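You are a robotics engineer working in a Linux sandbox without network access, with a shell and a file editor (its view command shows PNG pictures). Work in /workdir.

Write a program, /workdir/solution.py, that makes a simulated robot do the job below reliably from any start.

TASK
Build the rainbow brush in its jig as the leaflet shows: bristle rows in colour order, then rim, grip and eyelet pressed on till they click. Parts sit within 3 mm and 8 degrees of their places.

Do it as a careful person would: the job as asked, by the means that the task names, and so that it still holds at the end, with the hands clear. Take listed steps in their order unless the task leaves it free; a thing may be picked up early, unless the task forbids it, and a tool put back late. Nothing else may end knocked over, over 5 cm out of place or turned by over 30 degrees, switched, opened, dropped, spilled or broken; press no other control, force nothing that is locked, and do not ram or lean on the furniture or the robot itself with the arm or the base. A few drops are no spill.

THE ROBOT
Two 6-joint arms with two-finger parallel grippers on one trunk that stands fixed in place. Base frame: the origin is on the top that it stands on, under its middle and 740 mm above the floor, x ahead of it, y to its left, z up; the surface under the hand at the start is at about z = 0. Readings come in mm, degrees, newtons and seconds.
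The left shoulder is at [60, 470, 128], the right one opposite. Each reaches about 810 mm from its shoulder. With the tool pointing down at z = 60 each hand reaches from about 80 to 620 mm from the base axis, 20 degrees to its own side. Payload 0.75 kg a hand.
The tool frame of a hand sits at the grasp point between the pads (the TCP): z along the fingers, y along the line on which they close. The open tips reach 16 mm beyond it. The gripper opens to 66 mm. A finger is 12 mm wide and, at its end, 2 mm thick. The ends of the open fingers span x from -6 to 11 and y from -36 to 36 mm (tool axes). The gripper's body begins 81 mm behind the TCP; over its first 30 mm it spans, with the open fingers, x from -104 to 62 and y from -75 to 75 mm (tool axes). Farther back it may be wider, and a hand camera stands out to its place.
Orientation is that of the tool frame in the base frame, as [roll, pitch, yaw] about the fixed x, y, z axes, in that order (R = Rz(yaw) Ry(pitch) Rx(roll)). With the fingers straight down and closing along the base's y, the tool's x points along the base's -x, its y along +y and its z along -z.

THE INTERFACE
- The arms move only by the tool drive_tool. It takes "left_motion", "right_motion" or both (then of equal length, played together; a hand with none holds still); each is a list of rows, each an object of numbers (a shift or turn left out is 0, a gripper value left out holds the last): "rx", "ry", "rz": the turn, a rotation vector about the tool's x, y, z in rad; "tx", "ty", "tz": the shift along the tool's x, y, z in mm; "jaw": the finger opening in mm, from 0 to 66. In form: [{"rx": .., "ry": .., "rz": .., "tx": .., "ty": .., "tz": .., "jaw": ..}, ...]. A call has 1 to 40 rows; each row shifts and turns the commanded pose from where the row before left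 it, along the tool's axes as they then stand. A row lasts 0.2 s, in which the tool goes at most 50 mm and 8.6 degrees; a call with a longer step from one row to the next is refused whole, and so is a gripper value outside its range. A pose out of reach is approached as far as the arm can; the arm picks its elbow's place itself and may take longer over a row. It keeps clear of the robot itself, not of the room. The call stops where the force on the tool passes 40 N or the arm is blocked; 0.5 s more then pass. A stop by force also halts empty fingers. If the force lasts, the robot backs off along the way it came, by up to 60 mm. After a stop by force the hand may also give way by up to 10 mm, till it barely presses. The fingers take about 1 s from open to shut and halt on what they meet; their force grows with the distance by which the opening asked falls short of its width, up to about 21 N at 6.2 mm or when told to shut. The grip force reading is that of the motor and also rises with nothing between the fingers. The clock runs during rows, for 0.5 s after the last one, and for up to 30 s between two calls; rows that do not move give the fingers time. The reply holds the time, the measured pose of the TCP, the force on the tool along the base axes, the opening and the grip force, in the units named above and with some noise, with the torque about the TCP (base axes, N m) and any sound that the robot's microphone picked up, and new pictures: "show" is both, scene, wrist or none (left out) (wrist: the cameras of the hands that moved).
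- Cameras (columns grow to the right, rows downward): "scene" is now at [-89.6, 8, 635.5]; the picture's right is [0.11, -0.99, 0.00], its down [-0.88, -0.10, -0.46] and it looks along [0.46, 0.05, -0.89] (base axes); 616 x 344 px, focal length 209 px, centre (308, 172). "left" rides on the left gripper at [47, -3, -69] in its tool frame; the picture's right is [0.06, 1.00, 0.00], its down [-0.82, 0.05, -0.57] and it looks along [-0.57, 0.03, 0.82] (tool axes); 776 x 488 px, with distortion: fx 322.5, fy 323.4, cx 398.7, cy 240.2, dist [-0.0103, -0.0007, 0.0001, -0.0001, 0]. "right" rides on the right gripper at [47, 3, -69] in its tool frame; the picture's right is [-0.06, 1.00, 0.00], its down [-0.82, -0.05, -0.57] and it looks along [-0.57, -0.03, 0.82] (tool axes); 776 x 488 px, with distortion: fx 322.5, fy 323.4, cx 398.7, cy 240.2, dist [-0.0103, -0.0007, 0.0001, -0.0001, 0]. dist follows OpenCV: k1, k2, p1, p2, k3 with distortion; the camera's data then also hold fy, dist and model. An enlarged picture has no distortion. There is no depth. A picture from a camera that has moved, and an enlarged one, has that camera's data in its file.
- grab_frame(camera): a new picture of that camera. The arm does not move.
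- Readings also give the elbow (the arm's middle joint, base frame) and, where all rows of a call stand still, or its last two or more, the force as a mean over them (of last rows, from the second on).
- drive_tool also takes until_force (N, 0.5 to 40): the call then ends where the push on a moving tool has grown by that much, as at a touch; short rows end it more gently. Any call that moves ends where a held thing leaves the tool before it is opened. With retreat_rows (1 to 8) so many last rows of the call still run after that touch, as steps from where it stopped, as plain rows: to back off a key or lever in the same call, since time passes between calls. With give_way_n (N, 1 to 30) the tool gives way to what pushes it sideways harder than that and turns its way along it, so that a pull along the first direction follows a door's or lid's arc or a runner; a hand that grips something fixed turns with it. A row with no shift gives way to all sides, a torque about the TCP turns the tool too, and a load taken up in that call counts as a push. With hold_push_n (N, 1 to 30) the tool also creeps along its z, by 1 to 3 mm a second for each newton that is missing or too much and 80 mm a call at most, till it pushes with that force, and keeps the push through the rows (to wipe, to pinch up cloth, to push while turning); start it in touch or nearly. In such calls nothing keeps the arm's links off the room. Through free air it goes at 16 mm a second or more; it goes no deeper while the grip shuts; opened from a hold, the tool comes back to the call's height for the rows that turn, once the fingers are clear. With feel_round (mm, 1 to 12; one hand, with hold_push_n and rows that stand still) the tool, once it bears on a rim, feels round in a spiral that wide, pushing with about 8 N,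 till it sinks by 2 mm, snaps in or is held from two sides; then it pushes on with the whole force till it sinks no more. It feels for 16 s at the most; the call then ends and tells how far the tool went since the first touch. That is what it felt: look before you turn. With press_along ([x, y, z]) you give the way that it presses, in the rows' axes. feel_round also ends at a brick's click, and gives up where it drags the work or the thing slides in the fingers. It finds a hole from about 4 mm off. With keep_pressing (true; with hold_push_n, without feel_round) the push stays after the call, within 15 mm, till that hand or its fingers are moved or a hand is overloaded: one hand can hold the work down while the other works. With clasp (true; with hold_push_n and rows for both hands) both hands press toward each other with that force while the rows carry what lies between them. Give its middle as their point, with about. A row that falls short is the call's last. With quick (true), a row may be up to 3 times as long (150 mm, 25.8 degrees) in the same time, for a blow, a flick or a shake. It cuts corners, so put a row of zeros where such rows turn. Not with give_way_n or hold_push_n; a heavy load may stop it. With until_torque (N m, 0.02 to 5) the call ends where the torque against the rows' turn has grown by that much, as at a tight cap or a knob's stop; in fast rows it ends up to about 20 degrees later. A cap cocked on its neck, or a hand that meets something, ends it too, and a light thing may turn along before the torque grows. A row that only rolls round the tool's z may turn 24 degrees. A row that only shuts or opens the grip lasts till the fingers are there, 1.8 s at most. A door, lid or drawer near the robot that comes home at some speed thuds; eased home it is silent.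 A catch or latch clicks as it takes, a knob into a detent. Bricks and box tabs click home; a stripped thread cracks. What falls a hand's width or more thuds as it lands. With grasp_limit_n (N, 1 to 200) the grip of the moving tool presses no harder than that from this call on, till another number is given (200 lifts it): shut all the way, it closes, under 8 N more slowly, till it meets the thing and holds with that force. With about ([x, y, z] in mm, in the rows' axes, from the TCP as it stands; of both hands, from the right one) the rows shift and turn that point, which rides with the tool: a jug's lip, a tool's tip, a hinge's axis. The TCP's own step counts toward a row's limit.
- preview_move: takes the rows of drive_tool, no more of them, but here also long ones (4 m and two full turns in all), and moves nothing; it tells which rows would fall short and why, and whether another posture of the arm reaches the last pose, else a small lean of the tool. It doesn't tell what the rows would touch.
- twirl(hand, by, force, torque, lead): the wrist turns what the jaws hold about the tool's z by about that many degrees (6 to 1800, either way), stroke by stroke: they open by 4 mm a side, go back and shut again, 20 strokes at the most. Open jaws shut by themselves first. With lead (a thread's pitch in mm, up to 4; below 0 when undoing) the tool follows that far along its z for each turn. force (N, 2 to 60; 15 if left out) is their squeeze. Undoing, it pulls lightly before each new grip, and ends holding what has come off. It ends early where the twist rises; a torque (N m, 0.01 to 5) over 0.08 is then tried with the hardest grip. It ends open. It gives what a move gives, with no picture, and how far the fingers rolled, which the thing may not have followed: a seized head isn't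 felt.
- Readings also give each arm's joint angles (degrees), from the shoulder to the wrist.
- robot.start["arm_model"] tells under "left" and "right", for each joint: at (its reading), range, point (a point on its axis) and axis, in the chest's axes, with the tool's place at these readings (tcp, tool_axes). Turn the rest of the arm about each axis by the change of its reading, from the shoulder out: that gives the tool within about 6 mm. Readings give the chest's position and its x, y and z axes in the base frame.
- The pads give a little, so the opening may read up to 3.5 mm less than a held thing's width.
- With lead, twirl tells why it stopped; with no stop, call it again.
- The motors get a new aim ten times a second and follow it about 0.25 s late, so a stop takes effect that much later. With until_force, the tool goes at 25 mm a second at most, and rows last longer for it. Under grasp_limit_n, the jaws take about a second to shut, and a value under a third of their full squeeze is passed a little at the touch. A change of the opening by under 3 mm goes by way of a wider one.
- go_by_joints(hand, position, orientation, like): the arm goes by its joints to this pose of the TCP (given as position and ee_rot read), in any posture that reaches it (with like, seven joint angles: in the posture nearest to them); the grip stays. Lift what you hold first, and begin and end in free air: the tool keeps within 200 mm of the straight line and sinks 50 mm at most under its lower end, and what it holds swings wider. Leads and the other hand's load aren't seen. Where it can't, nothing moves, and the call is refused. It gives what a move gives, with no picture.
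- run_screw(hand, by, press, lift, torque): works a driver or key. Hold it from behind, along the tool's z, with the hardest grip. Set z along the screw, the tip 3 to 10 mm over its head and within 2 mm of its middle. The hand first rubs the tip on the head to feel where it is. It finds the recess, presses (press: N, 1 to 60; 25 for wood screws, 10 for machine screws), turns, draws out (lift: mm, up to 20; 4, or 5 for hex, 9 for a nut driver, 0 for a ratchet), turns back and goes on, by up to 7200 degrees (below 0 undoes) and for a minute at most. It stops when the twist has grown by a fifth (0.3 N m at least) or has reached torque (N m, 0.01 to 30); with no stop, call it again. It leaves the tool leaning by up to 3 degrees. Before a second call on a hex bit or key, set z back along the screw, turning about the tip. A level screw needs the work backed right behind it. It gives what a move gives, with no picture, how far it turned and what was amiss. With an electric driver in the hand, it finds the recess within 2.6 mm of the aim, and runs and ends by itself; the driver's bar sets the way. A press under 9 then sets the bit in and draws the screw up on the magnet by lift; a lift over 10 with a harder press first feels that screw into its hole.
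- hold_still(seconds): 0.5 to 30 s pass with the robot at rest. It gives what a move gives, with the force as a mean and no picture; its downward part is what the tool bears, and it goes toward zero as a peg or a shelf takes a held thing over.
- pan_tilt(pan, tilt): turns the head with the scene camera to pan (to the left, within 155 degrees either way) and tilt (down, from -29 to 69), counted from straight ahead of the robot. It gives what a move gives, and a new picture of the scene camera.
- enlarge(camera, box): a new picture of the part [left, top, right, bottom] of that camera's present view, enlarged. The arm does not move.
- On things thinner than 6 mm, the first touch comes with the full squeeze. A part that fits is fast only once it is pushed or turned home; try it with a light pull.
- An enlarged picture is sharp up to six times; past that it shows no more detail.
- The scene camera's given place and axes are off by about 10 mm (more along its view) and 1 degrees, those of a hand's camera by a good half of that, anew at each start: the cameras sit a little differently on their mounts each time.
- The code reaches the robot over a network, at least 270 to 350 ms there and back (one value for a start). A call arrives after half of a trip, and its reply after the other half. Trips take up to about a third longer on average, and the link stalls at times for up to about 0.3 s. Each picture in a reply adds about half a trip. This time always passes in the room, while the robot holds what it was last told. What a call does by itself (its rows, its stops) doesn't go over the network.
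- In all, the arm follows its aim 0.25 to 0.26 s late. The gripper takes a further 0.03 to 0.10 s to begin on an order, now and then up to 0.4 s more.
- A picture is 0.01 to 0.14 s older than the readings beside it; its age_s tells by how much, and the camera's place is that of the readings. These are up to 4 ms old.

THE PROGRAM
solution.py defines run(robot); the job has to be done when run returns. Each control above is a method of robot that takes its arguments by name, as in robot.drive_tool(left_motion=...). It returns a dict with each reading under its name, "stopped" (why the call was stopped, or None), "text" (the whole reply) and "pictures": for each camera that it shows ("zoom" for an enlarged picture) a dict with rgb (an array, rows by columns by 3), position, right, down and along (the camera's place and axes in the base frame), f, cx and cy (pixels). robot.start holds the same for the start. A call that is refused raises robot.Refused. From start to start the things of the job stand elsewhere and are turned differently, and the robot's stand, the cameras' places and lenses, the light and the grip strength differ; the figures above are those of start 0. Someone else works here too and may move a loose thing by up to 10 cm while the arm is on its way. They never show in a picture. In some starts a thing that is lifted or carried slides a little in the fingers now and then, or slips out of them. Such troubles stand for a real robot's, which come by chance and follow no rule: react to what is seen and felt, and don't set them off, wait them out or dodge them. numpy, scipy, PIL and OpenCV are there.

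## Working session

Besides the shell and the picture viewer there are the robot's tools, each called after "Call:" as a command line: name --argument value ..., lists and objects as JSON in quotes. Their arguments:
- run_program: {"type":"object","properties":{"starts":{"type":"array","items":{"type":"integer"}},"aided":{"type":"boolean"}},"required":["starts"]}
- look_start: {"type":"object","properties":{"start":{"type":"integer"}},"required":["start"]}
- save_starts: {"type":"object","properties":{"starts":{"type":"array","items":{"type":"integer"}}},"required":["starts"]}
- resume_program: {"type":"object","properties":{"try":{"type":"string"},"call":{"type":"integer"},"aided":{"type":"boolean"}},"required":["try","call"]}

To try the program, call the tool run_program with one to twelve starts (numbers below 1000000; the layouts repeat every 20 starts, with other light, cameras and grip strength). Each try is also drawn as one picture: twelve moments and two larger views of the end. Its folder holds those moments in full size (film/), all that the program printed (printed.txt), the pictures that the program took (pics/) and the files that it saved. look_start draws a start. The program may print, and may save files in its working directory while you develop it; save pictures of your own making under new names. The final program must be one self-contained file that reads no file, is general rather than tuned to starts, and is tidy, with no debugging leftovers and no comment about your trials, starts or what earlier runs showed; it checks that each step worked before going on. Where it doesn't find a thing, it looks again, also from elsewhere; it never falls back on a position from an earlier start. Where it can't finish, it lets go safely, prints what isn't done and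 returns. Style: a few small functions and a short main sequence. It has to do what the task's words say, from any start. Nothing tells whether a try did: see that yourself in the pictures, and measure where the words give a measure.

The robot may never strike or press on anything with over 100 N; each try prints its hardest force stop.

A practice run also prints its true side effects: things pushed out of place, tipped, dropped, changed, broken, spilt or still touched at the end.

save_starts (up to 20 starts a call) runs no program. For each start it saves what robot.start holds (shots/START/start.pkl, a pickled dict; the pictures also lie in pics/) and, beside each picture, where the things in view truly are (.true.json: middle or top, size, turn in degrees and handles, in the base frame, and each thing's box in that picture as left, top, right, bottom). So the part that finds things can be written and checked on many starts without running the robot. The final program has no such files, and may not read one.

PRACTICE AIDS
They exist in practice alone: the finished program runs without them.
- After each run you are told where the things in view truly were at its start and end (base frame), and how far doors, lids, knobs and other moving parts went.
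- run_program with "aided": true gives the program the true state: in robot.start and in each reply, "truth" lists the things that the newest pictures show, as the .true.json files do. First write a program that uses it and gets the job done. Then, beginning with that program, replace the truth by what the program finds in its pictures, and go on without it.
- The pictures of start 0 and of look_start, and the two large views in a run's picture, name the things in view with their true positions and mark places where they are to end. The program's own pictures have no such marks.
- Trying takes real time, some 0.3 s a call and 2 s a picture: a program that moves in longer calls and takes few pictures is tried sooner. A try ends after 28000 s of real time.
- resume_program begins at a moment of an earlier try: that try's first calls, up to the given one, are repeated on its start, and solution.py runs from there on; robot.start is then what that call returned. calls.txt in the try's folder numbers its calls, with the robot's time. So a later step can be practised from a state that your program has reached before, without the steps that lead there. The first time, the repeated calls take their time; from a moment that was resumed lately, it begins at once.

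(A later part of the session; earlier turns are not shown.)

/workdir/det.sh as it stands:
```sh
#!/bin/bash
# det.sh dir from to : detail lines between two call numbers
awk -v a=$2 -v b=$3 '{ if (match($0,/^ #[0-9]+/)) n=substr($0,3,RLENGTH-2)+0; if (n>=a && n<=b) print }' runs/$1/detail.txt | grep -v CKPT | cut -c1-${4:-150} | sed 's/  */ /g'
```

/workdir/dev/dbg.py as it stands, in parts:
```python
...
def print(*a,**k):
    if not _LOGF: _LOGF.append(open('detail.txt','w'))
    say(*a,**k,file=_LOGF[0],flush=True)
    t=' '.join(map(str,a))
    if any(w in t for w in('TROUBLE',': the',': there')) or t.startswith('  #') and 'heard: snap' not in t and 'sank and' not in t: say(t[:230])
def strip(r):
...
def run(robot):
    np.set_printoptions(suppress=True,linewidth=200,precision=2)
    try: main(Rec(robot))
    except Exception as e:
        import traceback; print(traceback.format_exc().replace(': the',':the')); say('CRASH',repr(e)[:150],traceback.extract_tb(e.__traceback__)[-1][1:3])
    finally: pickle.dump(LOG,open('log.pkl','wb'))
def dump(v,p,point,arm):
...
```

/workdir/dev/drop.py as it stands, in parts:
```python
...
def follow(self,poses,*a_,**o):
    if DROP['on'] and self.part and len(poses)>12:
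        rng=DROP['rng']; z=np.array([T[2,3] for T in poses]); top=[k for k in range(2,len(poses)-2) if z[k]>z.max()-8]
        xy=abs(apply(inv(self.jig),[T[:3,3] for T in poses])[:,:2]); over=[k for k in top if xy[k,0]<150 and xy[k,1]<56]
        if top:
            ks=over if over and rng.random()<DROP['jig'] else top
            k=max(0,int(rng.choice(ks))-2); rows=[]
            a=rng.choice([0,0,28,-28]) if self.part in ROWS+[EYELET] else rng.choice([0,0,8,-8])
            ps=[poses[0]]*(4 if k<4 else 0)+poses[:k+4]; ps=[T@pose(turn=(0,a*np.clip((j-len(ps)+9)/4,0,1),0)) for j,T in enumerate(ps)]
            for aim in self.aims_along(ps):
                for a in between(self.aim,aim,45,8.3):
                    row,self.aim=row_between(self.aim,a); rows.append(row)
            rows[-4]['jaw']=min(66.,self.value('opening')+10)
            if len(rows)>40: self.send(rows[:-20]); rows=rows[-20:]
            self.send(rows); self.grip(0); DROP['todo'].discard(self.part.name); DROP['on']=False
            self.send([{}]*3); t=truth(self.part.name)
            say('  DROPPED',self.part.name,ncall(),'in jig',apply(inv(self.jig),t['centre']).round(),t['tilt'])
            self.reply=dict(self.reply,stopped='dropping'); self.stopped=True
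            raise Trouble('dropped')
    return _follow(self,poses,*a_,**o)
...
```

Call:
run_program --starts '[118,119,120,121,122,123,124,127]' --aided true

```text
start 118: the program ran to its end; ended at 2210 s after 1248 calls; force stops 0; side effects: none; picture: runs/043_start118/film.png
truly, at the start (base frame, mm): red bristle row middle [541.0, 52.0, 14.0], turned -121.0 degrees; orange bristle row middle [324.0, -389.0, 14.0], turned -12.0 degrees; yellow bristle row middle [412.0, 143.0, 14.0], turned -129.0 degrees; green bristle row middle [208.0, -299.0, 14.0], turned -94.0 degrees; teal bristle row middle [253.0, 28.0, 14.0], turned 79.0 degrees; blue bristle row middle [523.0, -139.0, 14.0], turned -21.0 degrees; purple bristle row middle [505.0, 93.0, 14.0], turned 149.0 degrees; brush rim middle [252.0, -200.0, 5.0], turned -120.0 degrees; handle grip middle [357.0, -133.0, 6.0], turned 85.0 degrees; hanging eyelet middle [280.0, -370.0, 7.0], turned -9.0 degrees; brush body middle [420.0, -36.0, 16.0], turned -90.0 degrees; eyelet stand middle [385.0, -350.0, 5.0], turned -90.0 degrees
truly, at the end (base frame, mm): red bristle row middle [541.0, 52.0, 14.0], turned -121.0 degrees; orange bristle row middle [324.0, -389.0, 14.0], turned -12.0 degrees; yellow bristle row middle [412.0, 143.0, 14.0], turned -129.0 degrees; green bristle row middle [208.0, -299.0, 14.0], turned -94.0 degrees; teal bristle row middle [253.0, 28.0, 14.0], turned 79.0 degrees; blue bristle row middle [523.0, -139.0, 14.0], turned -21.0 degrees; purple bristle row middle [505.0, 93.0, 14.0], turned 149.0 degrees; brush rim middle [420.0, -88.0, 27.0], turned 87.0 degrees; handle grip middle [331.0, 44.0, 6.0], turned 59.0 degrees; hanging eyelet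 middle [280.0, -370.0, 7.0], turned -9.0 degrees; brush body middle [423.0, -33.0, 20.0], turned -93.0 degrees; eyelet stand middle [385.0, -350.0, 5.0], turned -90.0 degrees; leaflet middle [709.0, -37.0, 133.0], turned -91.0 degrees
no rows
brush rim: the brush rim is not where it was
  TROUBLE 43 [([272.0, -122.0, 5.0], -119.0, 0)]
  DROPPED brush rim 78 in jig [ 59. -70.  14.] 17
  TROUBLE 78 [([357.0, -97.0, 14.0], -97.0, 17)]
brush rim: the brush is not seen in its jig
  TROUBLE 114 [([422.0, -93.0, 56.0], -90.0, 3)]
brush rim: the brush is not seen in its jig
  TROUBLE 143 [([422.0, -93.0, 57.0], -90.0, 2)]
brush rim: the brush is not seen in its jig
  TROUBLE 172 [([422.0, -93.0, 57.0], 90.0, 3)]
brush rim: the brush is not seen in its jig
  TROUBLE 201 [([423.0, -94.0, 57.0], -90.0, 3)]
brush rim: the brush is not seen in its jig
  TROUBLE 230 [([422.0, -93.0, 57.0], 90.0, 2)]
brush rim: the right arm does not get where it is sent
  TROUBLE 263 [([411.0, -83.0, 34.0], -90.0, 5)]
brush rim: the brush is not seen in its jig
  TROUBLE 293 [([425.0, -99.0, 61.0], 89.0, 4)]
brush rim: the brush is not seen in its jig
  TROUBLE 322 [([425.0, -99.0, 61.0], -91.0, 4)]
brush rim: the brush is not seen in its jig
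  TROUBLE 353 [([426.0, -100.0, 61.0], 88.0, 4)]
  DROPPED handle grip 418 in jig [  91. -156.    6.] 0
  TROUBLE 418 [([268.0, -120.0, 6.0], 103.0, 0)]
handle grip: the brush is not seen in its jig
  TROUBLE 466 [([427.0, 24.0, 30.0], 88.0, 7)]
handle grip: the left camera does not find the jig
  TROUBLE 530 [([331.0, 44.0, 6.0], 59.0, 0)]
handle grip: the left camera does not find the jig
  TROUBLE 593 [([331.0, 44.0, 6.0], 59.0, 0)]
handle grip: the left camera does not find the jig
  TROUBLE 656 [([331.0, 44.0, 6.0], 59.0, 0)]
handle grip: the left camera does not find the jig
  TROUBLE 732 [([331.0, 44.0, 6.0], 59.0, 0)]
handle grip: the left camera does not find the jig
  TROUBLE 818 [([331.0, 44.0, 6.0], 59.0, 0)]
handle grip: the left camera does not find the jig
  TROUBLE 904 [([331.0, 44.0, 6.0], 59.0, 0)]
handle grip: the left camera does not find the jig
  TROUBLE 990 [([331.0, 44.0, 6.0], 59.0, 0)]
handle grip: the left camera does not find the jig
  TROUBLE 1076 [([331.0, 44.0, 6.0], 59.0, 0)]
handle grip: the left camera does not find the jig
  TROUBLE 1162 [([331.0, 44.0, 6.0], 59.0, 0)]
handle grip: the left camera does not find the jig
  TROUBLE 1248 [([331.0, 44.0, 6.0], 59.0, 0)]
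the handle grip could not be fitted
fitted 8 calls 1248

start 119: the program ran to its end; ended at 2408 s after 1349 calls; force stops 0; side effects: none; picture: runs/043_start119/film.png
truly, at the start (base frame, mm): red bristle row middle [583.0, 206.0, 14.0], turned -135.0 degrees; orange bristle row middle [276.0, -366.0, 14.0], turned -20.0 degrees; yellow bristle row middle [247.0, 2.0, 14.0], turned -101.0 degrees; green bristle row middle [323.0, -255.0, 14.0], turned -149.0 degrees; teal bristle row middle [405.0, 147.0, 14.0], turned -134.0 degrees; blue bristle row middle [425.0, -433.0, 14.0], turned -173.0 degrees; purple bristle row middle [536.0, 203.0, 14.0], turned -175.0 degrees; brush rim middle [104.0, -180.0, 5.0], turned 93.0 degrees; handle grip middle [126.0, 100.0, 6.0], turned 57.0 degrees; brush body middle [370.0, -86.0, 16.0], turned -90.0 degrees; leaflet middle [603.0, -117.0, 133.0], turned -83.0 degrees; eyelet stand middle [335.0, -400.0, 5.0], turned -90.0 degrees
truly, at the end (base frame, mm): red bristle row middle [371.0, -98.0, 29.0], turned -90.0 degrees; orange bristle row middle [371.0, -112.0, 29.0], turned 90.0 degrees; yellow bristle row middle [371.0, -126.0, 29.0], turned -90.0 degrees; green bristle row middle [371.0, -140.0, 29.0], turned -90.0 degrees; teal bristle row middle [404.0, 104.0, 18.0], turned 141.0 degrees; blue bristle row middle [425.0, -433.0, 14.0], turned -173.0 degrees; purple bristle row middle [536.0, 203.0, 14.0], turned -175.0 degrees; brush rim middle [104.0, -180.0, 5.0], turned 93.0 degrees; handle grip middle [126.0, 100.0, 6.0], turned 57.0 degrees; eyelet stand middle [335.0, -400.0, 5.0], turned -90.0 degrees
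  DROPPED red bristle row 55 in jig [-70. -92.  14.] 0
  TROUBLE 55 [([272.0, -23.0, 14.0], 172.0, 0)]
  DROPPED orange bristle row 147 in jig [108. -61.   6.] 94
  TROUBLE 147 [([297.0, -184.0, 4.0], -177.0, 94)]
  DROPPED yellow bristle row 252 in jig [ -68. -113.    3.] 94
  TROUBLE 252 [([243.0, -8.0, 4.0], 80.0, 94)]
  DROPPED green bristle row 383 in jig [139. -21.  25.] 0
  TROUBLE 383 [([338.0, -214.0, 25.0], -128.0, 0)]
  DROPPED teal bristle row 462 in jig [-198.   38.   18.] 110
  TROUBLE 462 [([404.0, 104.0, 18.0], 141.0, 110)]
teal bristle row: the teal bristle row is not found where an arm can take it
  TROUBLE 658 [([404.0, 104.0, 18.0], 141.0, 110)]
teal bristle row: the teal bristle row is not found where an arm can take it
  TROUBLE 829 [([404.0, 104.0, 18.0], 141.0, 110)]
teal bristle row: the teal bristle row is not found where an arm can take it
  TROUBLE 976 [([404.0, 104.0, 18.0], 141.0, 110)]
teal bristle row: the teal bristle row is not where it was
  TROUBLE 1052 [([404.0, 104.0, 18.0], 141.0, 110)]
teal bristle row: the teal bristle row is not found where an arm can take it
  TROUBLE 1202 [([404.0, 104.0, 18.0], 141.0, 110)]
teal bristle row: the teal bristle row is not found where an arm can take it
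  TROUBLE 1349 [([404.0, 104.0, 18.0], 141.0, 110)]
limit
fitted 4 calls 1349

start 120: the program ran to its end; ended at 2465 s after 803 calls; force stops 0; side effects: none; picture: runs/043_start120/film.png
truly, at the start (base frame, mm): red bristle row middle [241.0, 36.0, 14.0], turned 180.0 degrees; orange bristle row middle [238.0, -242.0, 14.0], turned 178.0 degrees; yellow bristle row middle [276.0, 296.0, 14.0], turned 49.0 degrees; green bristle row middle [453.0, -212.0, 14.0], turned -57.0 degrees; teal bristle row middle [271.0, -27.0, 14.0], turned 146.0 degrees; blue bristle row middle [484.0, -405.0, 14.0], turned 165.0 degrees; purple bristle row middle [336.0, 206.0, 14.0], turned -51.0 degrees; brush rim middle [134.0, -335.0, 5.0], turned 134.0 degrees; handle grip middle [493.0, 150.0, 6.0], turned -155.0 degrees; hanging eyelet middle [341.0, -295.0, 7.0], turned 63.0 degrees; brush body middle [370.0, -86.0, 16.0], turned -90.0 degrees; leaflet middle [616.0, -133.0, 133.0], turned -96.0 degrees; eyelet stand middle [335.0, -400.0, 5.0], turned -90.0 degrees
truly, at the end (base frame, mm): red bristle row middle [241.0, 36.0, 14.0], turned 180.0 degrees; orange bristle row middle [238.0, -242.0, 14.0], turned 178.0 degrees; yellow bristle row middle [276.0, 296.0, 14.0], turned 49.0 degrees; green bristle row middle [453.0, -212.0, 14.0], turned -57.0 degrees; teal bristle row middle [271.0, -27.0, 14.0], turned 146.0 degrees; blue bristle row middle [484.0, -405.0, 14.0], turned 165.0 degrees; purple bristle row middle [336.0, 206.0, 14.0], turned -51.0 degrees; brush rim middle [371.0, -140.0, 25.0], turned 90.0 degrees; handle grip middle [370.0, -33.0, 21.0], turned 90.0 degrees; hanging eyelet middle [374.0, -125.0, 27.0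], turned -134.0 degrees; brush body middle [371.0, -86.0, 16.0], turned -90.0 degrees; leaflet middle [616.0, -133.0, 133.0], turned -96.0 degrees; eyelet stand middle [335.0, -400.0, 5.0], turned -90.0 degrees
no rows
  DROPPED brush rim 75 in jig [ 174. -226.    5.] 0
  TROUBLE 75 [([151.0, -264.0, 5.0], 67.0, 0)]
  DROPPED handle grip 184 in jig [-165.  -56.    6.] 0
  TROUBLE 184 [([302.0, 80.0, 6.0], 88.0, 0)]
  DROPPED hanging eyelet 255 in jig [34. -4. 28.] 115
  TROUBLE 255 [([374.0, -125.0, 27.0], -134.0, 115)]
hanging eyelet: the hanging eyelet is not where it was
  TROUBLE 282 [([374.0, -125.0, 27.0], -134.0, 115)]
hanging eyelet: the hanging eyelet is not where it was
  TROUBLE 309 [([374.0, -125.0, 27.0], -134.0, 115)]
hanging eyelet: the hanging eyelet is not where it was
  TROUBLE 352 [([374.0, -125.0, 27.0], -134.0, 115)]
hanging eyelet: the hanging eyelet is not where it was
  TROUBLE 383 [([374.0, -125.0, 27.0], -134.0, 115)]
hanging eyelet: the hanging eyelet is not where it was
  TROUBLE 408 [([374.0, -125.0, 27.0], -134.0, 115)]
hanging eyelet: the hanging eyelet is not where it was
  TROUBLE 433 [([374.0, -125.0, 27.0], -134.0, 115)]
hanging eyelet: the hanging eyelet is not where it was
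  TROUBLE 469 [([374.0, -125.0, 27.0], -134.0, 115)]
hanging eyelet: the hanging eyelet is not where it was
  TROUBLE 492 [([374.0, -125.0, 27.0], -134.0, 115)]
hanging eyelet: the hanging eyelet is not where it was
  TROUBLE 599 [([374.0, -125.0, 27.0], -134.0, 115)]
hanging eyelet: the hanging eyelet is not where it was
  TROUBLE 778 [([374.0, -125.0, 27.0], -134.0, 115)]
hanging eyelet: the hanging eyelet is not where it was
  TROUBLE 803 [([374.0, -125.0, 27.0], -134.0, 115)]
the hanging eyelet could not be fitted
fitted 9 calls 803

start 121: the program ran to its end; ended at 1724 s after 1086 calls; force stops 0; side effects: none; picture: runs/043_start121/film.png
truly, at the start (base frame, mm): red bristle row middle [142.0, -16.0, 14.0], turned -159.0 degrees; orange bristle row middle [278.0, -386.0, 14.0], turned 141.0 degrees; yellow bristle row middle [433.0, 186.0, 14.0], turned -65.0 degrees; green bristle row middle [545.0, -475.0, 14.0], turned 103.0 degrees; teal bristle row middle [494.0, 190.0, 14.0], turned 161.0 degrees; blue bristle row middle [418.0, -352.0, 14.0], turned -70.0 degrees; purple bristle row middle [515.0, -24.0, 14.0], turned 62.0 degrees; brush rim middle [224.0, -104.0, 5.0], turned 94.0 degrees; handle grip middle [190.0, 115.0, 6.0], turned -13.0 degrees; hanging eyelet middle [456.0, -161.0, 7.0], turned -96.0 degrees; brush body middle [370.0, -86.0, 16.0], turned -90.0 degrees; leaflet middle [663.0, 29.0, 133.0], turned -91.0 degrees; eyelet stand middle [335.0, -400.0, 5.0], turned -90.0 degrees
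truly, at the end (base frame, mm): orange bristle row middle [370.0, -113.0, 29.0], turned 90.0 degrees; yellow bristle row middle [370.0, -127.0, 29.0], turned 90.0 degrees; green bristle row middle [370.0, -140.0, 29.0], turned -90.0 degrees; teal bristle row middle [370.0, -155.0, 29.0], turned 90.0 degrees; blue bristle row middle [370.0, -169.0, 29.0], turned 90.0 degrees; brush rim middle [369.0, -141.0, 25.0], turned 90.0 degrees; handle grip middle [370.0, -34.0, 21.0], turned -90.0 degrees; hanging eyelet middle [370.0, 14.0, 20.0], turned -31.0 degrees; brush body middle [370.0, -87.0, 16.0], turned -90.0 degrees; leaflet middle [663.0, 29.0, 133.0], turned -91.0 degrees; eyelet stand middle [335.0, -400.0, 5.0], turned -90.0 degrees
  DROPPED red bristle row 56 in jig [ -50. -178.    4.] 94
  TROUBLE 56 [([199.0, -38.0, 4.0], 50.0, 94)]
  DROPPED orange bristle row 155 in jig [273. -98.   3.] 94
  TROUBLE 155 [([278.0, -358.0, 4.0], -31.0, 94)]
  DROPPED yellow bristle row 282 in jig [-183.  -42.    4.] 94
  TROUBLE 282 [([327.0, 87.0, 4.0], -118.0, 94)]
  DROPPED green bristle row 416 in jig [84. 53. 13.] 0
  TROUBLE 416 [([429.0, -169.0, 14.0], -157.0, 0)]
  DROPPED teal bristle row 499 in jig [-181.   37.   14.] 0
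  TROUBLE 499 [([406.0, 84.0, 14.0], 171.0, 0)]
  DROPPED blue bristle row 616 in jig [ 95. -89.   3.] 94
  TROUBLE 616 [([287.0, -181.0, 4.0], -61.0, 94)]
  DROPPED purple bristle row 752 in jig [-89. -70.   7.] 99
  TROUBLE 752 [([306.0, 3.0, 7.0], -144.0, 99)]
  #883 None ['heard: thud']
  DROPPED brush rim 885 in jig [ 25. -94.   4.] 0
  TROUBLE 885 [([283.0, -115.0, 5.0], 91.0, 0)]
  DROPPED handle grip 960 in jig [-193. -166.    6.] 0
  TROUBLE 960 [([203.0, 100.0, 6.0], -19.0, 0)]
  DROPPED hanging eyelet 1035 in jig [27. 58.  6.] 0
  TROUBLE 1035 [([433.0, -113.0, 7.0], -91.0, 0)]
fitted 10 calls 1086

start 122: the program ran to its end; ended at 1521 s after 895 calls; force stops 0; side effects: none; picture: runs/043_start122/film.png
truly, at the start (base frame, mm): red bristle row middle [165.0, 134.0, 14.0], turned 99.0 degrees; orange bristle row middle [516.0, -261.0, 14.0], turned -26.0 degrees; yellow bristle row middle [397.0, 382.0, 14.0], turned 68.0 degrees; green bristle row middle [392.0, -120.0, 14.0], turned 45.0 degrees; teal bristle row middle [103.0, 19.0, 14.0], turned 2.0 degrees; blue bristle row middle [435.0, -31.0, 14.0], turned 75.0 degrees; purple bristle row middle [246.0, 452.0, 14.0], turned 47.0 degrees; brush rim middle [255.0, -153.0, 5.0], turned 174.0 degrees; handle grip middle [374.0, 184.0, 6.0], turned -29.0 degrees; hanging eyelet middle [281.0, -233.0, 7.0], turned -31.0 degrees; brush body middle [320.0, 14.0, 16.0], turned -90.0 degrees; leaflet middle [608.0, 59.0, 133.0], turned -91.0 degrees; eyelet stand middle [285.0, -300.0, 5.0], turned -90.0 degrees
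truly, at the end (base frame, mm): yellow bristle row middle [325.0, 175.0, 14.0], turned 47.0 degrees; green bristle row middle [392.0, -120.0, 14.0], turned 45.0 degrees; teal bristle row middle [103.0, 19.0, 14.0], turned 2.0 degrees; blue bristle row middle [435.0, -31.0, 14.0], turned 75.0 degrees; purple bristle row middle [246.0, 452.0, 14.0], turned 47.0 degrees; brush rim middle [255.0, -153.0, 5.0], turned 174.0 degrees; handle grip middle [374.0, 184.0, 6.0], turned -29.0 degrees; hanging eyelet middle [281.0, -233.0, 7.0], turned -31.0 degrees; eyelet stand middle [285.0, -300.0, 5.0], turned -90.0 degrees; brush body middle [321.0, 14.0, 16.0], turned -90.0 degrees
  DROPPED red bristle row 86 in jig [-105. -107.    4.] 94
  TROUBLE 86 [([223.0, 120.0, 4.0], -79.0, 94)]
  #179 stopped in row 1 (right hand): the held thing left the tool; the commanded pose is now the measured one ['stopped in row 1 (right hand): the held thing left the tool; the commanded pose is now the measured one']
red bristle row: the right arm was stopped in row 1 (right hand): the held thing left the tool; the commanded pose is now the measured one
  TROUBLE 179 [([172.0, -58.0, 4.0], -74.0, 94)]
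  #215 stopped in row 32 (right hand): the held thing left the tool; the commanded pose is now the measured one ['stopped in row 32 (right hand): the held thing left the tool; the commanded pose is now the measured one']
red bristle row: the right arm was stopped in row 32 (right hand): the held thing left the tool; the commanded pose is now the measured one
  TROUBLE 215 [([130.0, -99.0, 4.0], -145.0, 94)]
  DROPPED orange bristle row 340 in jig [122. -92.   7.] 99
  TROUBLE 340 [([238.0, -106.0, 8.0], 89.0, 99)]
  DROPPED yellow bristle row 487 in jig [-155.    3.   14.] 0
  TROUBLE 487 [([325.0, 175.0, 14.0], 47.0, 0)]
yellow bristle row: the yellow bristle row is not where it was
  TROUBLE 523 [([325.0, 175.0, 14.0], 47.0, 0)]
yellow bristle row: the yellow bristle row is not where it was
  TROUBLE 557 [([325.0, 175.0, 14.0], 47.0, 0)]
yellow bristle row: the yellow bristle row is not where it was
  TROUBLE 602 [([325.0, 175.0, 14.0], 47.0, 0)]
yellow bristle row: the yellow bristle row is not where it was
  TROUBLE 630 [([325.0, 175.0, 14.0], 47.0, 0)]
yellow bristle row: the yellow bristle row is not where it was
  TROUBLE 665 [([325.0, 175.0, 14.0], 47.0, 0)]
yellow bristle row: the yellow bristle row is not where it was
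  TROUBLE 693 [([325.0, 175.0, 14.0], 47.0, 0)]
yellow bristle row: the yellow bristle row is not where it was
  TROUBLE 725 [([325.0, 175.0, 14.0], 47.0, 0)]
yellow bristle row: the yellow bristle row is not where it was
  TROUBLE 766 [([325.0, 175.0, 14.0], 47.0, 0)]
yellow bristle row: the fingers have missed the yellow bristle row
  TROUBLE 811 [([325.0, 175.0, 14.0], 47.0, 0)]
yellow bristle row: the yellow bristle row is not where it was
  TROUBLE 856 [([325.0, 175.0, 14.0], 47.0, 0)]
yellow bristle row: the fingers have missed the yellow bristle row
  TROUBLE 895 [([325.0, 175.0, 14.0], 47.0, 0)]
the yellow bristle row could not be fitted
fitted 2 calls 895

start 123: the program ran to its end; ended at 2136 s after 1327 calls; force stops 0; side effects: none; picture: runs/043_start123/film.png
truly, at the start (base frame, mm): red bristle row middle [40.0, 189.0, 14.0], turned 69.0 degrees; orange bristle row middle [416.0, -116.0, 14.0], turned 124.0 degrees; yellow bristle row middle [164.0, 29.0, 14.0], turned -40.0 degrees; green bristle row middle [69.0, -103.0, 14.0], turned -125.0 degrees; teal bristle row middle [412.0, -55.0, 14.0], turned -118.0 degrees; blue bristle row middle [203.0, -117.0, 14.0], turned -58.0 degrees; purple bristle row middle [371.0, 165.0, 14.0], turned -154.0 degrees; brush rim middle [218.0, -216.0, 5.0], turned 2.0 degrees; handle grip middle [114.0, 185.0, 6.0], turned -31.0 degrees; hanging eyelet middle [85.0, -57.0, 7.0], turned 177.0 degrees; brush body middle [320.0, -36.0, 16.0], turned -90.0 degrees; leaflet middle [597.0, -47.0, 133.0], turned -93.0 degrees; eyelet stand middle [285.0, -350.0, 5.0], turned -90.0 degrees
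truly, at the end (base frame, mm): red bristle row middle [321.0, -48.0, 29.0], turned 91.0 degrees; orange bristle row middle [321.0, -62.0, 29.0], turned 90.0 degrees; yellow bristle row middle [321.0, -76.0, 29.0], turned -90.0 degrees; green bristle row middle [321.0, -90.0, 29.0], turned -90.0 degrees; teal bristle row middle [321.0, -104.0, 29.0], turned -90.0 degrees; blue bristle row middle [321.0, -118.0, 29.0], turned -90.0 degrees; purple bristle row middle [322.0, -131.0, 29.0], turned -90.0 degrees; brush rim middle [252.0, -112.0, 12.0], turned 78.0 degrees; handle grip middle [114.0, 185.0, 6.0], turned -31.0 degrees; hanging eyelet middle [85.0, -57.0, 7.0], turned 177.0 degrees; brush body middle [321.0, -36.0, 16.0], turned -90.0 degrees; eyelet stand middle [285.0, -350.0, 5.0], turned -90.0 degrees; leaflet middle [597.0, -47.0, 133.0], turned -93.0 degrees
  DROPPED red bristle row 55 in jig [-119. -184.    4.] 94
  TROUBLE 55 [([132.0, 81.0, 4.0], -142.0, 94)]
  DROPPED orange bristle row 201 in jig [70. 70. 12.] 0
  TROUBLE 201 [([390.0, -98.0, 14.0], 114.0, 0)]
  DROPPED yellow bristle row 278 in jig [ -46. -104.    4.] 94
  TROUBLE 278 [([216.0, 16.0, 4.0], 121.0, 94)]
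  DROPPED green bristle row 433 in jig [ 35. -84.   2.] 94
  TROUBLE 433 [([236.0, -64.0, 4.0], 82.0, 94)]
  DROPPED teal bristle row 562 in jig [44. 78. 14.] 0
  TROUBLE 562 [([398.0, -72.0, 14.0], -120.0, 0)]
  DROPPED blue bristle row 650 in jig [  72. -116.    1.] 94
  TROUBLE 650 [([205.0, -102.0, 4.0], 122.0, 94)]
  DROPPED purple bristle row 758 in jig [-246.   41.    4.] 94
  TROUBLE 758 [([359.0, 203.0, 4.0], 56.0, 94)]
  DROPPED brush rim 911 in jig [ 80. -71.  11.] 14
  TROUBLE 911 [([252.0, -112.0, 12.0], 78.0, 14)]
brush rim: the brush rim is not where it was
  TROUBLE 945 [([252.0, -112.0, 12.0], 78.0, 14)]
brush rim: the brush rim is not where it was
  TROUBLE 977 [([252.0, -112.0, 12.0], 78.0, 14)]
brush rim: the brush rim is not where it was
  TROUBLE 1019 [([252.0, -112.0, 12.0], 78.0, 14)]
brush rim: the brush rim is not where it was
  TROUBLE 1071 [([252.0, -112.0, 12.0], 78.0, 14)]
brush rim: the brush rim is not where it was
  TROUBLE 1135 [([252.0, -112.0, 12.0], 78.0, 14)]
brush rim: the brush rim is not where it was
  TROUBLE 1199 [([252.0, -112.0, 12.0], 78.0, 14)]
brush rim: the brush rim is not where it was
  TROUBLE 1263 [([252.0, -112.0, 12.0], 78.0, 14)]
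brush rim: the brush rim is not where it was
  TROUBLE 1327 [([252.0, -112.0, 12.0], 78.0, 14)]
limit
fitted 7 calls 1327

start 124: the program ran to its end; ended at 2050 s after 1308 calls; force stops 0; side effects: none; picture: runs/043_start124/film.png
truly, at the start (base frame, mm): red bristle row middle [288.0, 299.0, 14.0], turned -21.0 degrees; orange bristle row middle [296.0, -283.0, 14.0], turned 52.0 degrees; yellow bristle row middle [151.0, -57.0, 14.0], turned -23.0 degrees; green bristle row middle [290.0, -62.0, 14.0], turned -123.0 degrees; teal bristle row middle [499.0, 235.0, 14.0], turned 169.0 degrees; blue bristle row middle [204.0, -324.0, 14.0], turned -50.0 degrees; purple bristle row middle [325.0, 239.0, 14.0], turned 114.0 degrees; brush rim middle [172.0, -165.0, 5.0], turned 133.0 degrees; handle grip middle [441.0, 106.0, 6.0], turned -98.0 degrees; hanging eyelet middle [523.0, -80.0, 7.0], turned 100.0 degrees; brush body middle [370.0, -86.0, 16.0], turned -90.0 degrees; leaflet middle [661.0, -33.0, 133.0], turned -89.0 degrees; eyelet stand middle [335.0, -400.0, 5.0], turned -90.0 degrees
truly, at the end (base frame, mm): red bristle row middle [370.0, -97.0, 29.0], turned -90.0 degrees; orange bristle row middle [370.0, -111.0, 29.0], turned 90.0 degrees; yellow bristle row middle [369.0, -126.0, 29.0], turned -90.0 degrees; green bristle row middle [369.0, -140.0, 29.0], turned -90.0 degrees; teal bristle row middle [369.0, -154.0, 29.0], turned -90.0 degrees; blue bristle row middle [369.0, -168.0, 29.0], turned -90.0 degrees; purple bristle row middle [369.0, -182.0, 29.0], turned -90.0 degrees; brush rim middle [369.0, -140.0, 25.0], turned 90.0 degrees; handle grip middle [370.0, -33.0, 21.0], turned -90.0 degrees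; hanging eyelet middle [464.0, -148.0, 7.0], turned 177.0 degrees; brush body middle [369.0, -86.0, 16.0], turned -90.0 degrees; leaflet middle [661.0, -33.0, 133.0], turned -89.0 degrees; eyelet stand middle [335.0, -400.0, 5.0], turned -90.0 degrees
  DROPPED red bristle row 56 in jig [-167.  -52.   14.] 0
  TROUBLE 56 [([311.0, 75.0, 14.0], -141.0, 0)]
  DROPPED orange bristle row 151 in jig [111. -69.   3.] 94
  TROUBLE 151 [([293.0, -191.0, 4.0], 117.0, 94)]
orange bristle row: the orange bristle row is not where it was
  TROUBLE 209 [([239.0, -30.0, 4.0], 152.0, 94)]
orange bristle row: the orange bristle row is not where it was
  TROUBLE 240 [([239.0, -30.0, 4.0], 152.0, 94)]
  DROPPED yellow bristle row 373 in jig [ -22. -212.   12.] 0
  TROUBLE 373 [([150.0, -59.0, 14.0], -24.0, 0)]
  DROPPED green bristle row 452 in jig [ 28. -63.   3.] 94
  TROUBLE 452 [([299.0, -108.0, 4.0], 37.0, 94)]
green bristle row: the fingers have missed the green bristle row
  TROUBLE 491 [([300.0, -115.0, 5.0], -140.0, 89)]
green bristle row: the green bristle row is not where it was
  TROUBLE 548 [([234.0, -86.0, 4.0], -29.0, 94)]
green bristle row: the green bristle row is not where it was
  TROUBLE 579 [([272.0, -167.0, 4.0], -40.0, 94)]
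green bristle row: the green bristle row is not where it was
  TROUBLE 637 [([278.0, -12.0, 4.0], 1.0, 94)]
  DROPPED teal bristle row 741 in jig [-327.  134.   14.] 0
  TROUBLE 741 [([499.0, 233.0, 14.0], 170.0, 0)]
  DROPPED blue bristle row 850 in jig [ 158. -104.    4.] 94
  TROUBLE 850 [([260.0, -240.0, 4.0], 113.0, 94)]
  DROPPED purple bristle row 990 in jig [-164.  -51.    4.] 94
  TROUBLE 990 [([312.0, 72.0, 4.0], -160.0, 94)]
  DROPPED brush rim 1105 in jig [ 58. -37.  18.] 28
  TROUBLE 1105 [([328.0, -141.0, 17.0], 90.0, 28)]
  DROPPED handle grip 1180 in jig [-199.   78.    6.] 0
  TROUBLE 1180 [([441.0, 106.0, 6.0], -98.0, 0)]
  DROPPED hanging eyelet 1260 in jig [  5. 158.   9.] 0
  TROUBLE 1260 [([520.0, -87.0, 7.0], 86.0, 0)]
limit
fitted 9 calls 1308

start 127: the program ran to its end; ended at 2557 s after 1368 calls; force stops 0; side effects: none; picture: runs/043_start127/film.png
truly, at the start (base frame, mm): red bristle row middle [292.0, 227.0, 14.0], turned -140.0 degrees; orange bristle row middle [329.0, -255.0, 14.0], turned -107.0 degrees; yellow bristle row middle [52.0, 84.0, 14.0], turned 4.0 degrees; green bristle row middle [137.0, -318.0, 14.0], turned -69.0 degrees; teal bristle row middle [240.0, 135.0, 14.0], turned -167.0 degrees; blue bristle row middle [191.0, -85.0, 14.0], turned 30.0 degrees; purple bristle row middle [96.0, 24.0, 14.0], turned -4.0 degrees; brush rim middle [128.0, -218.0, 5.0], turned 100.0 degrees; handle grip middle [261.0, 27.0, 6.0], turned 92.0 degrees; hanging eyelet middle [133.0, -51.0, 7.0], turned 50.0 degrees; brush body middle [320.0, -36.0, 16.0], turned -90.0 degrees; leaflet middle [551.0, -28.0, 133.0], turned -105.0 degrees; eyelet stand middle [285.0, -350.0, 5.0], turned -90.0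 degrees
truly, at the end (base frame, mm): red bristle row middle [320.0, -49.0, 29.0], turned -90.0 degrees; orange bristle row middle [374.0, -126.0, 10.0], turned 13.0 degrees; yellow bristle row middle [52.0, 84.0, 14.0], turned 4.0 degrees; green bristle row middle [137.0, -318.0, 14.0], turned -69.0 degrees; teal bristle row middle [240.0, 135.0, 14.0], turned -167.0 degrees; blue bristle row middle [191.0, -86.0, 14.0], turned 30.0 degrees; purple bristle row middle [96.0, 24.0, 14.0], turned -4.0 degrees; brush rim middle [128.0, -218.0, 5.0], turned 100.0 degrees; handle grip middle [261.0, 27.0, 6.0], turned 92.0 degrees; hanging eyelet middle [133.0, -51.0, 7.0], turned 50.0 degrees; eyelet stand middle [285.0, -350.0, 5.0], turned -90.0 degrees
  DROPPED red bristle row 51 in jig [-187.  -21.    4.] 94
  TROUBLE 51 [([305.0, 146.0, 4.0], -149.0, 94)]
  DROPPED orange bristle row 198 in jig [90. 47. 11.] 93
  TROUBLE 198 [([374.0, -126.0, 10.0], 13.0, 93)]
orange bristle row: the orange bristle row is not found where an arm can take it
  TROUBLE 360 [([374.0, -126.0, 10.0], 13.0, 93)]
orange bristle row: the orange bristle row is not found where an arm can take it
  TROUBLE 504 [([374.0, -126.0, 10.0], 13.0, 93)]
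orange bristle row: the orange bristle row is not found where an arm can take it
  TROUBLE 648 [([374.0, -126.0, 10.0], 13.0, 93)]
orange bristle row: the orange bristle row is not found where an arm can take it
  TROUBLE 792 [([374.0, -126.0, 10.0], 13.0, 93)]
orange bristle row: the orange bristle row is not found where an arm can take it
  TROUBLE 936 [([374.0, -126.0, 10.0], 13.0, 93)]
orange bristle row: the orange bristle row is not found where an arm can take it
  TROUBLE 1080 [([374.0, -126.0, 10.0], 13.0, 93)]
orange bristle row: the orange bristle row is not found where an arm can take it
  TROUBLE 1224 [([374.0, -126.0, 10.0], 13.0, 93)]
orange bristle row: the orange bristle row is not found where an arm can take it
  TROUBLE 1368 [([374.0, -126.0, 10.0], 13.0, 93)]
limit
fitted 1 calls 1368
```

```bash
cd /workdir && sed -i "s/if any(w in t for w in('TROUBLE',': the',': there')) or t.startswith('  #') and 'heard: snap' not in t and 'sank and' not in t: say(t\[:230\])/if 'TROUBLE' in t: TROUBLES.append(t.split()[1])/; s/^LOG=\[\]/LOG=[]; TROUBLES=[]/; s/    finally: pickle.dump(LOG/    finally: say('troubles',' '.join(TROUBLES)); pickle.dump(LOG/" dev/dbg.py; sed -i "s/say('  DROPPED'/print('  DROPPED'/" dev/drop.py; ./det.sh 043_start122 500 525 | grep -v jig; ./det.sh 043_start123 925 946 | grep -v jig; ls runs/043_start122 | grep -E "o5[12]"; ls runs/043_start123 | grep -E "o9[34]"
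```

```text
 #501 red 0.83 [330.7 1.6 14. -0.6 1.2 -89.4]
 home? 501 0.83 [ 0.3 -0.3 0.2 -0.1 0.1 0.2] [([321.0, 2.0, 29.0], 90.0, 0), ([321.0, 14.0, 16.0], -90.0, 0)]
 #501 orange 0.91 [330.7 -12.4 14. -1.1 0.5 -89.2]
 home? 501 0.91 [ 0.4 -0.4 0.2 0.1 -0.7 0.4] [([321.0, -12.0, 29.0], 91.0, 0), ([321.0, 14.0, 16.0], -90.0, 0)]
survey 513 {'yello': ([341.0, 175.0], 5), 'green': ([402.0, -122.0], 1), 'teal ': ([115.0, 20.0], 1), 'blue ': ([443.0, -33.0], 1), 'purpl': ([264.0, 
 #519 yellow 0.38 [323.7 198.4 0.6 0.1 -0.1 90.7]
 #519 yellow 94 0.49 [326.5 182.1 0.2 0.3 -0.7 47.5]
 #519 yellow 0.28 [301.2 204.2 26. -16.7 -19. 95.1]
 #519 yellow 94 0.43 [325.7 183.8 12.3 1.1 -1.1 47.6]
 find 519 ['0 0.38', '94 0.49', '0 0.16', '94 0.31'] [326.5 182.1 0.2 0. 0. 47.5] tilt 0 [([325.0, 175.0, 14.0], 47.0, 0)]
 #523 yellow 94 0.39 [326.5 183.9 -0.2 -0. -0. 47.6]
yellow bristle row: the yellow bristle row is not where it was
 TROUBLE 523 [([325.0, 175.0, 14.0], 47.0, 0)]
 #940 brush 0.80 [ 253.2 -107.1 8.2 -0.5 -0.6 77.1]
 find 940 ['0 0.80'] [ 253.2 -107.1 8.2 0. 0. 77.1] tilt 0 [([252.0, -112.0, 12.0], 78.0, 14)]
 #945 brush 0.50 [ 254.3 -106. 7.4 0.4 0.2 -102.8]
brush rim: the brush rim is not where it was
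 TROUBLE 945 [([252.0, -112.0, 12.0], 78.0, 14)]
o519_p.jpg
o519_p94.jpg
o523_p94.jpg
o940_p.jpg
o945_p.jpg
```

```bash
cd /workdir && wc -l src/* && cat mk.sh && cat src/a_geom.py src/b_shapes.py
```

```text
   55 src/a_geom.py
   87 src/b_shapes.py
  329 src/c_vision.py
  286 src/d_arm.py
  122 src/e_parts.py
  186 src/f_bench.py
  404 src/g_work.py
 1469 total
#!/bin/bash
# mk.sh experiment.py [checkpoint.pkl]
cd /workdir; cat src/[a-g]_*.py dev/dbg.py > solution.py
[ -n "$2" ] && echo "STATE='$(base64 -w0 $2)'" >> solution.py
cat dev/x_common.py $1 >> solution.py
import copy
from collections import Counter
from itertools import islice

import cv2
import numpy as np
from numpy.linalg import inv, norm
from scipy.optimize import least_squares
from scipy.spatial.transform import Rotation


# ------------------------------------------------------------------ geometry (mm, degrees)

def pose(shift=(0, 0, 0), turn=(0, 0, 0)):
    """A 4x4 pose from a shift and a rotation vector."""
    T = np.eye(4)
    T[:3, :3] = cv2.Rodrigues(np.radians(np.array(turn, float)))[0]
    T[:3, 3] = shift
    return T


def turn_of(T):
    return Rotation.from_matrix(T[:3, :3]).as_rotvec(degrees=True)


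def flat(x, y, yaw, z=0):
    return pose((x, y, z), (0, 0, yaw))


def yaw_of(T):
    return np.degrees(np.arctan2(T[1, 0] - T[0, 1], T[0, 0] + T[1, 1]))


def apply(T, points):
    return np.asarray(points) @ T[:3, :3].T + T[:3, 3]


def raised(T, dz):
    return pose((0, 0, dz)) @ T


def level(T):
    return flat(T[0, 3], T[1, 3], yaw_of(T), T[2, 3])


def tilt_of(T):
    return np.degrees(np.arccos(np.clip(T[2, 2], -1, 1)))


def between(A, B, step=30, swing=8):
    """Evenly spaced poses after A, up to B."""
    shift, turn = B[:3, 3] - A[:3, 3], turn_of(B @ inv(A))
    n = int(max(1, np.ceil(norm(shift) / step), np.ceil(norm(turn) / swing)))
    return [pose(A[:3, 3] + shift * k / n, turn * k / n) @ pose(turn=turn_of(A)) for k in range(1, n + 1)]


# ------------------------------------------------------------------ shapes, as lists of convex solids

def oval(a, b, z, power=2, n=32, at=(0, 0)):
    t = np.arange(n) * 2 * np.pi / n
    c, s = np.cos(t), np.sin(t)
    return np.c_[at[0] + a * np.sign(c) * abs(c) ** (2 / power),
                 at[1] + b * np.sign(s) * abs(s) ** (2 / power), np.full(n, z)]


def block(width, length, height, radius):
    """A box with rounded edges, standing on z = 0."""
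    ball = np.array(list(np.ndindex(2, 2, 2))[1:], float)
    ball *= radius / norm(ball, axis=1, keepdims=True)
    corner = np.array([width, length, height]) / 2 - radius + ball
    return np.vstack([corner * (1 - 2 * np.array(s)) for s in np.ndindex(2, 2, 2)]) + (0, 0, height / 2)


def row_solids(length, count, pitch):
    solids = [block(9, length, 9, 1.1)]
    for at in [(x, (k - (count - 1) / 2) * pitch) for x in (-2.2, 2.2) for k in range(count)]:
        for sections in (((1.05, 8.7), (0.75, 25.9)), ((1.17, 25.9), (0.95, 28))):
            solids.append(np.vstack([oval(r, r, z, n=6, at=at) for r, z in sections]))
    return solids


def rim_solids():
    sections = ((62, 29, 0), (62, 29, 8.2), (61.4, 28.4, 8.8), (51.2, 17.6, 8.8), (51.2, 17.6, 4))
    rings = np.stack([oval(a, b, z, 3, 48) for a, b, z in sections], 1)
    return [np.vstack([rings[k - 1], rings[k]]) for k in range(48)]


def eyelet_solids():
    return [np.vstack([oval(r, r, z) for r, z in sections])
            for sections in (((9, 6), (9, 12.5), (7.5, 14)), ((5, 0), (5, 6)))]


def finger_solids(opening, length):
    """The last millimetres of both fingers, in the frame of the fingertips."""
    return [np.array([(x, side * (opening / 2 - 0.1 + y), -d) for d in (0, length)
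                      for x in (5 + 0.225 * d, -5 - 0.34 * d) for y in (0.09 * d, 1.55 + 0.36 * d)])
            for side in (1, -1)]


SLOT_LENGTHS = (29.8, 37.8, 42.8, 44.8, 42.8, 37.8, 29.8)
HEAD, POCKET, HOLE = 54, -53, -101      # along the brush body, which is the x axis of the jig


def jig_edges():
    """Points on the jig's edges, their directions, and the sign of the brightness step outwards."""
    def outline(corners, sign, step=2.0):
        for a, b in zip(corners, np.roll(corners, -1, 0)):
            n = max(1, int(norm(b - a) / step) - 1)
            for k in range(n):
                yield [*(a + (b - a) * (k + 1) / (n + 1)), *(b - a), sign]

    def rectangle(x, width, length, z):
        return np.array([(x + u * width / 2, v * length / 2, z) for u, v in ((-1, -1), (1, -1), (1, 1), (-1, 1))])

    edges = []
    for k, length in enumerate(SLOT_LENGTHS):
        edges += outline(rectangle(HEAD + 14 * (k - 3), 9.8, length, 24), 1)
    edges += outline(oval(55.9, 24.3, 24, 3, 96, (HEAD, 0)), 0, 9)
    edges += [e for e in outline(oval(62, 29, 20, 3, 96, (HEAD, 0)), 0, 9) if e[0] > 0 or abs(e[1]) > 13]
    handle = np.array([(-8, 11.8, 20), (-104, 14, 20), (-112, 12, 20), (-116, 7, 20)])
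    edges += [e for e in outline(np.vstack([handle, handle[::-1] * (1, -1, 1)]), 0, 2.5) if e[0] < -9]
    edges += outline(rectangle(POCKET, 60.8, 15.8, 20), 1)
    edges += outline(oval(5.3, 5.3, 20, at=(HOLE, 0)), 1)
    edges += [e for e in outline(rectangle(0, 280, 92, 8), -1, 5) if abs(e[0]) < 134 or abs(e[1]) < 40]
    edges = np.array(edges)
    return edges[:, :3], edges[:, 3:6], edges[:, 6]


JIG_EDGES = jig_edges()
JIG_BLOCK = block(280, 92, 8, 1)
BRUSH_BLOCK = block(240, 62, 44, 1)
LEAFLET_BLOCK = np.array([(x, y, z) for x in (-210, 210) for y, z in ((-96, 0), (96, 0), (0, 265))], float)


def jig_plan(x, y):
    return 2 * ((abs(x) < 140) & (abs(y) < 46)) - ((abs(x) < 160) & (abs(y) < 70))


def leaflet_plan(x, y):
    """The foot of its front."""
    return 2 * ((abs(x) < 210) & (abs(y + 76) < 20)) - ((abs(x) < 240) & (abs(y + 90) < 34))
```

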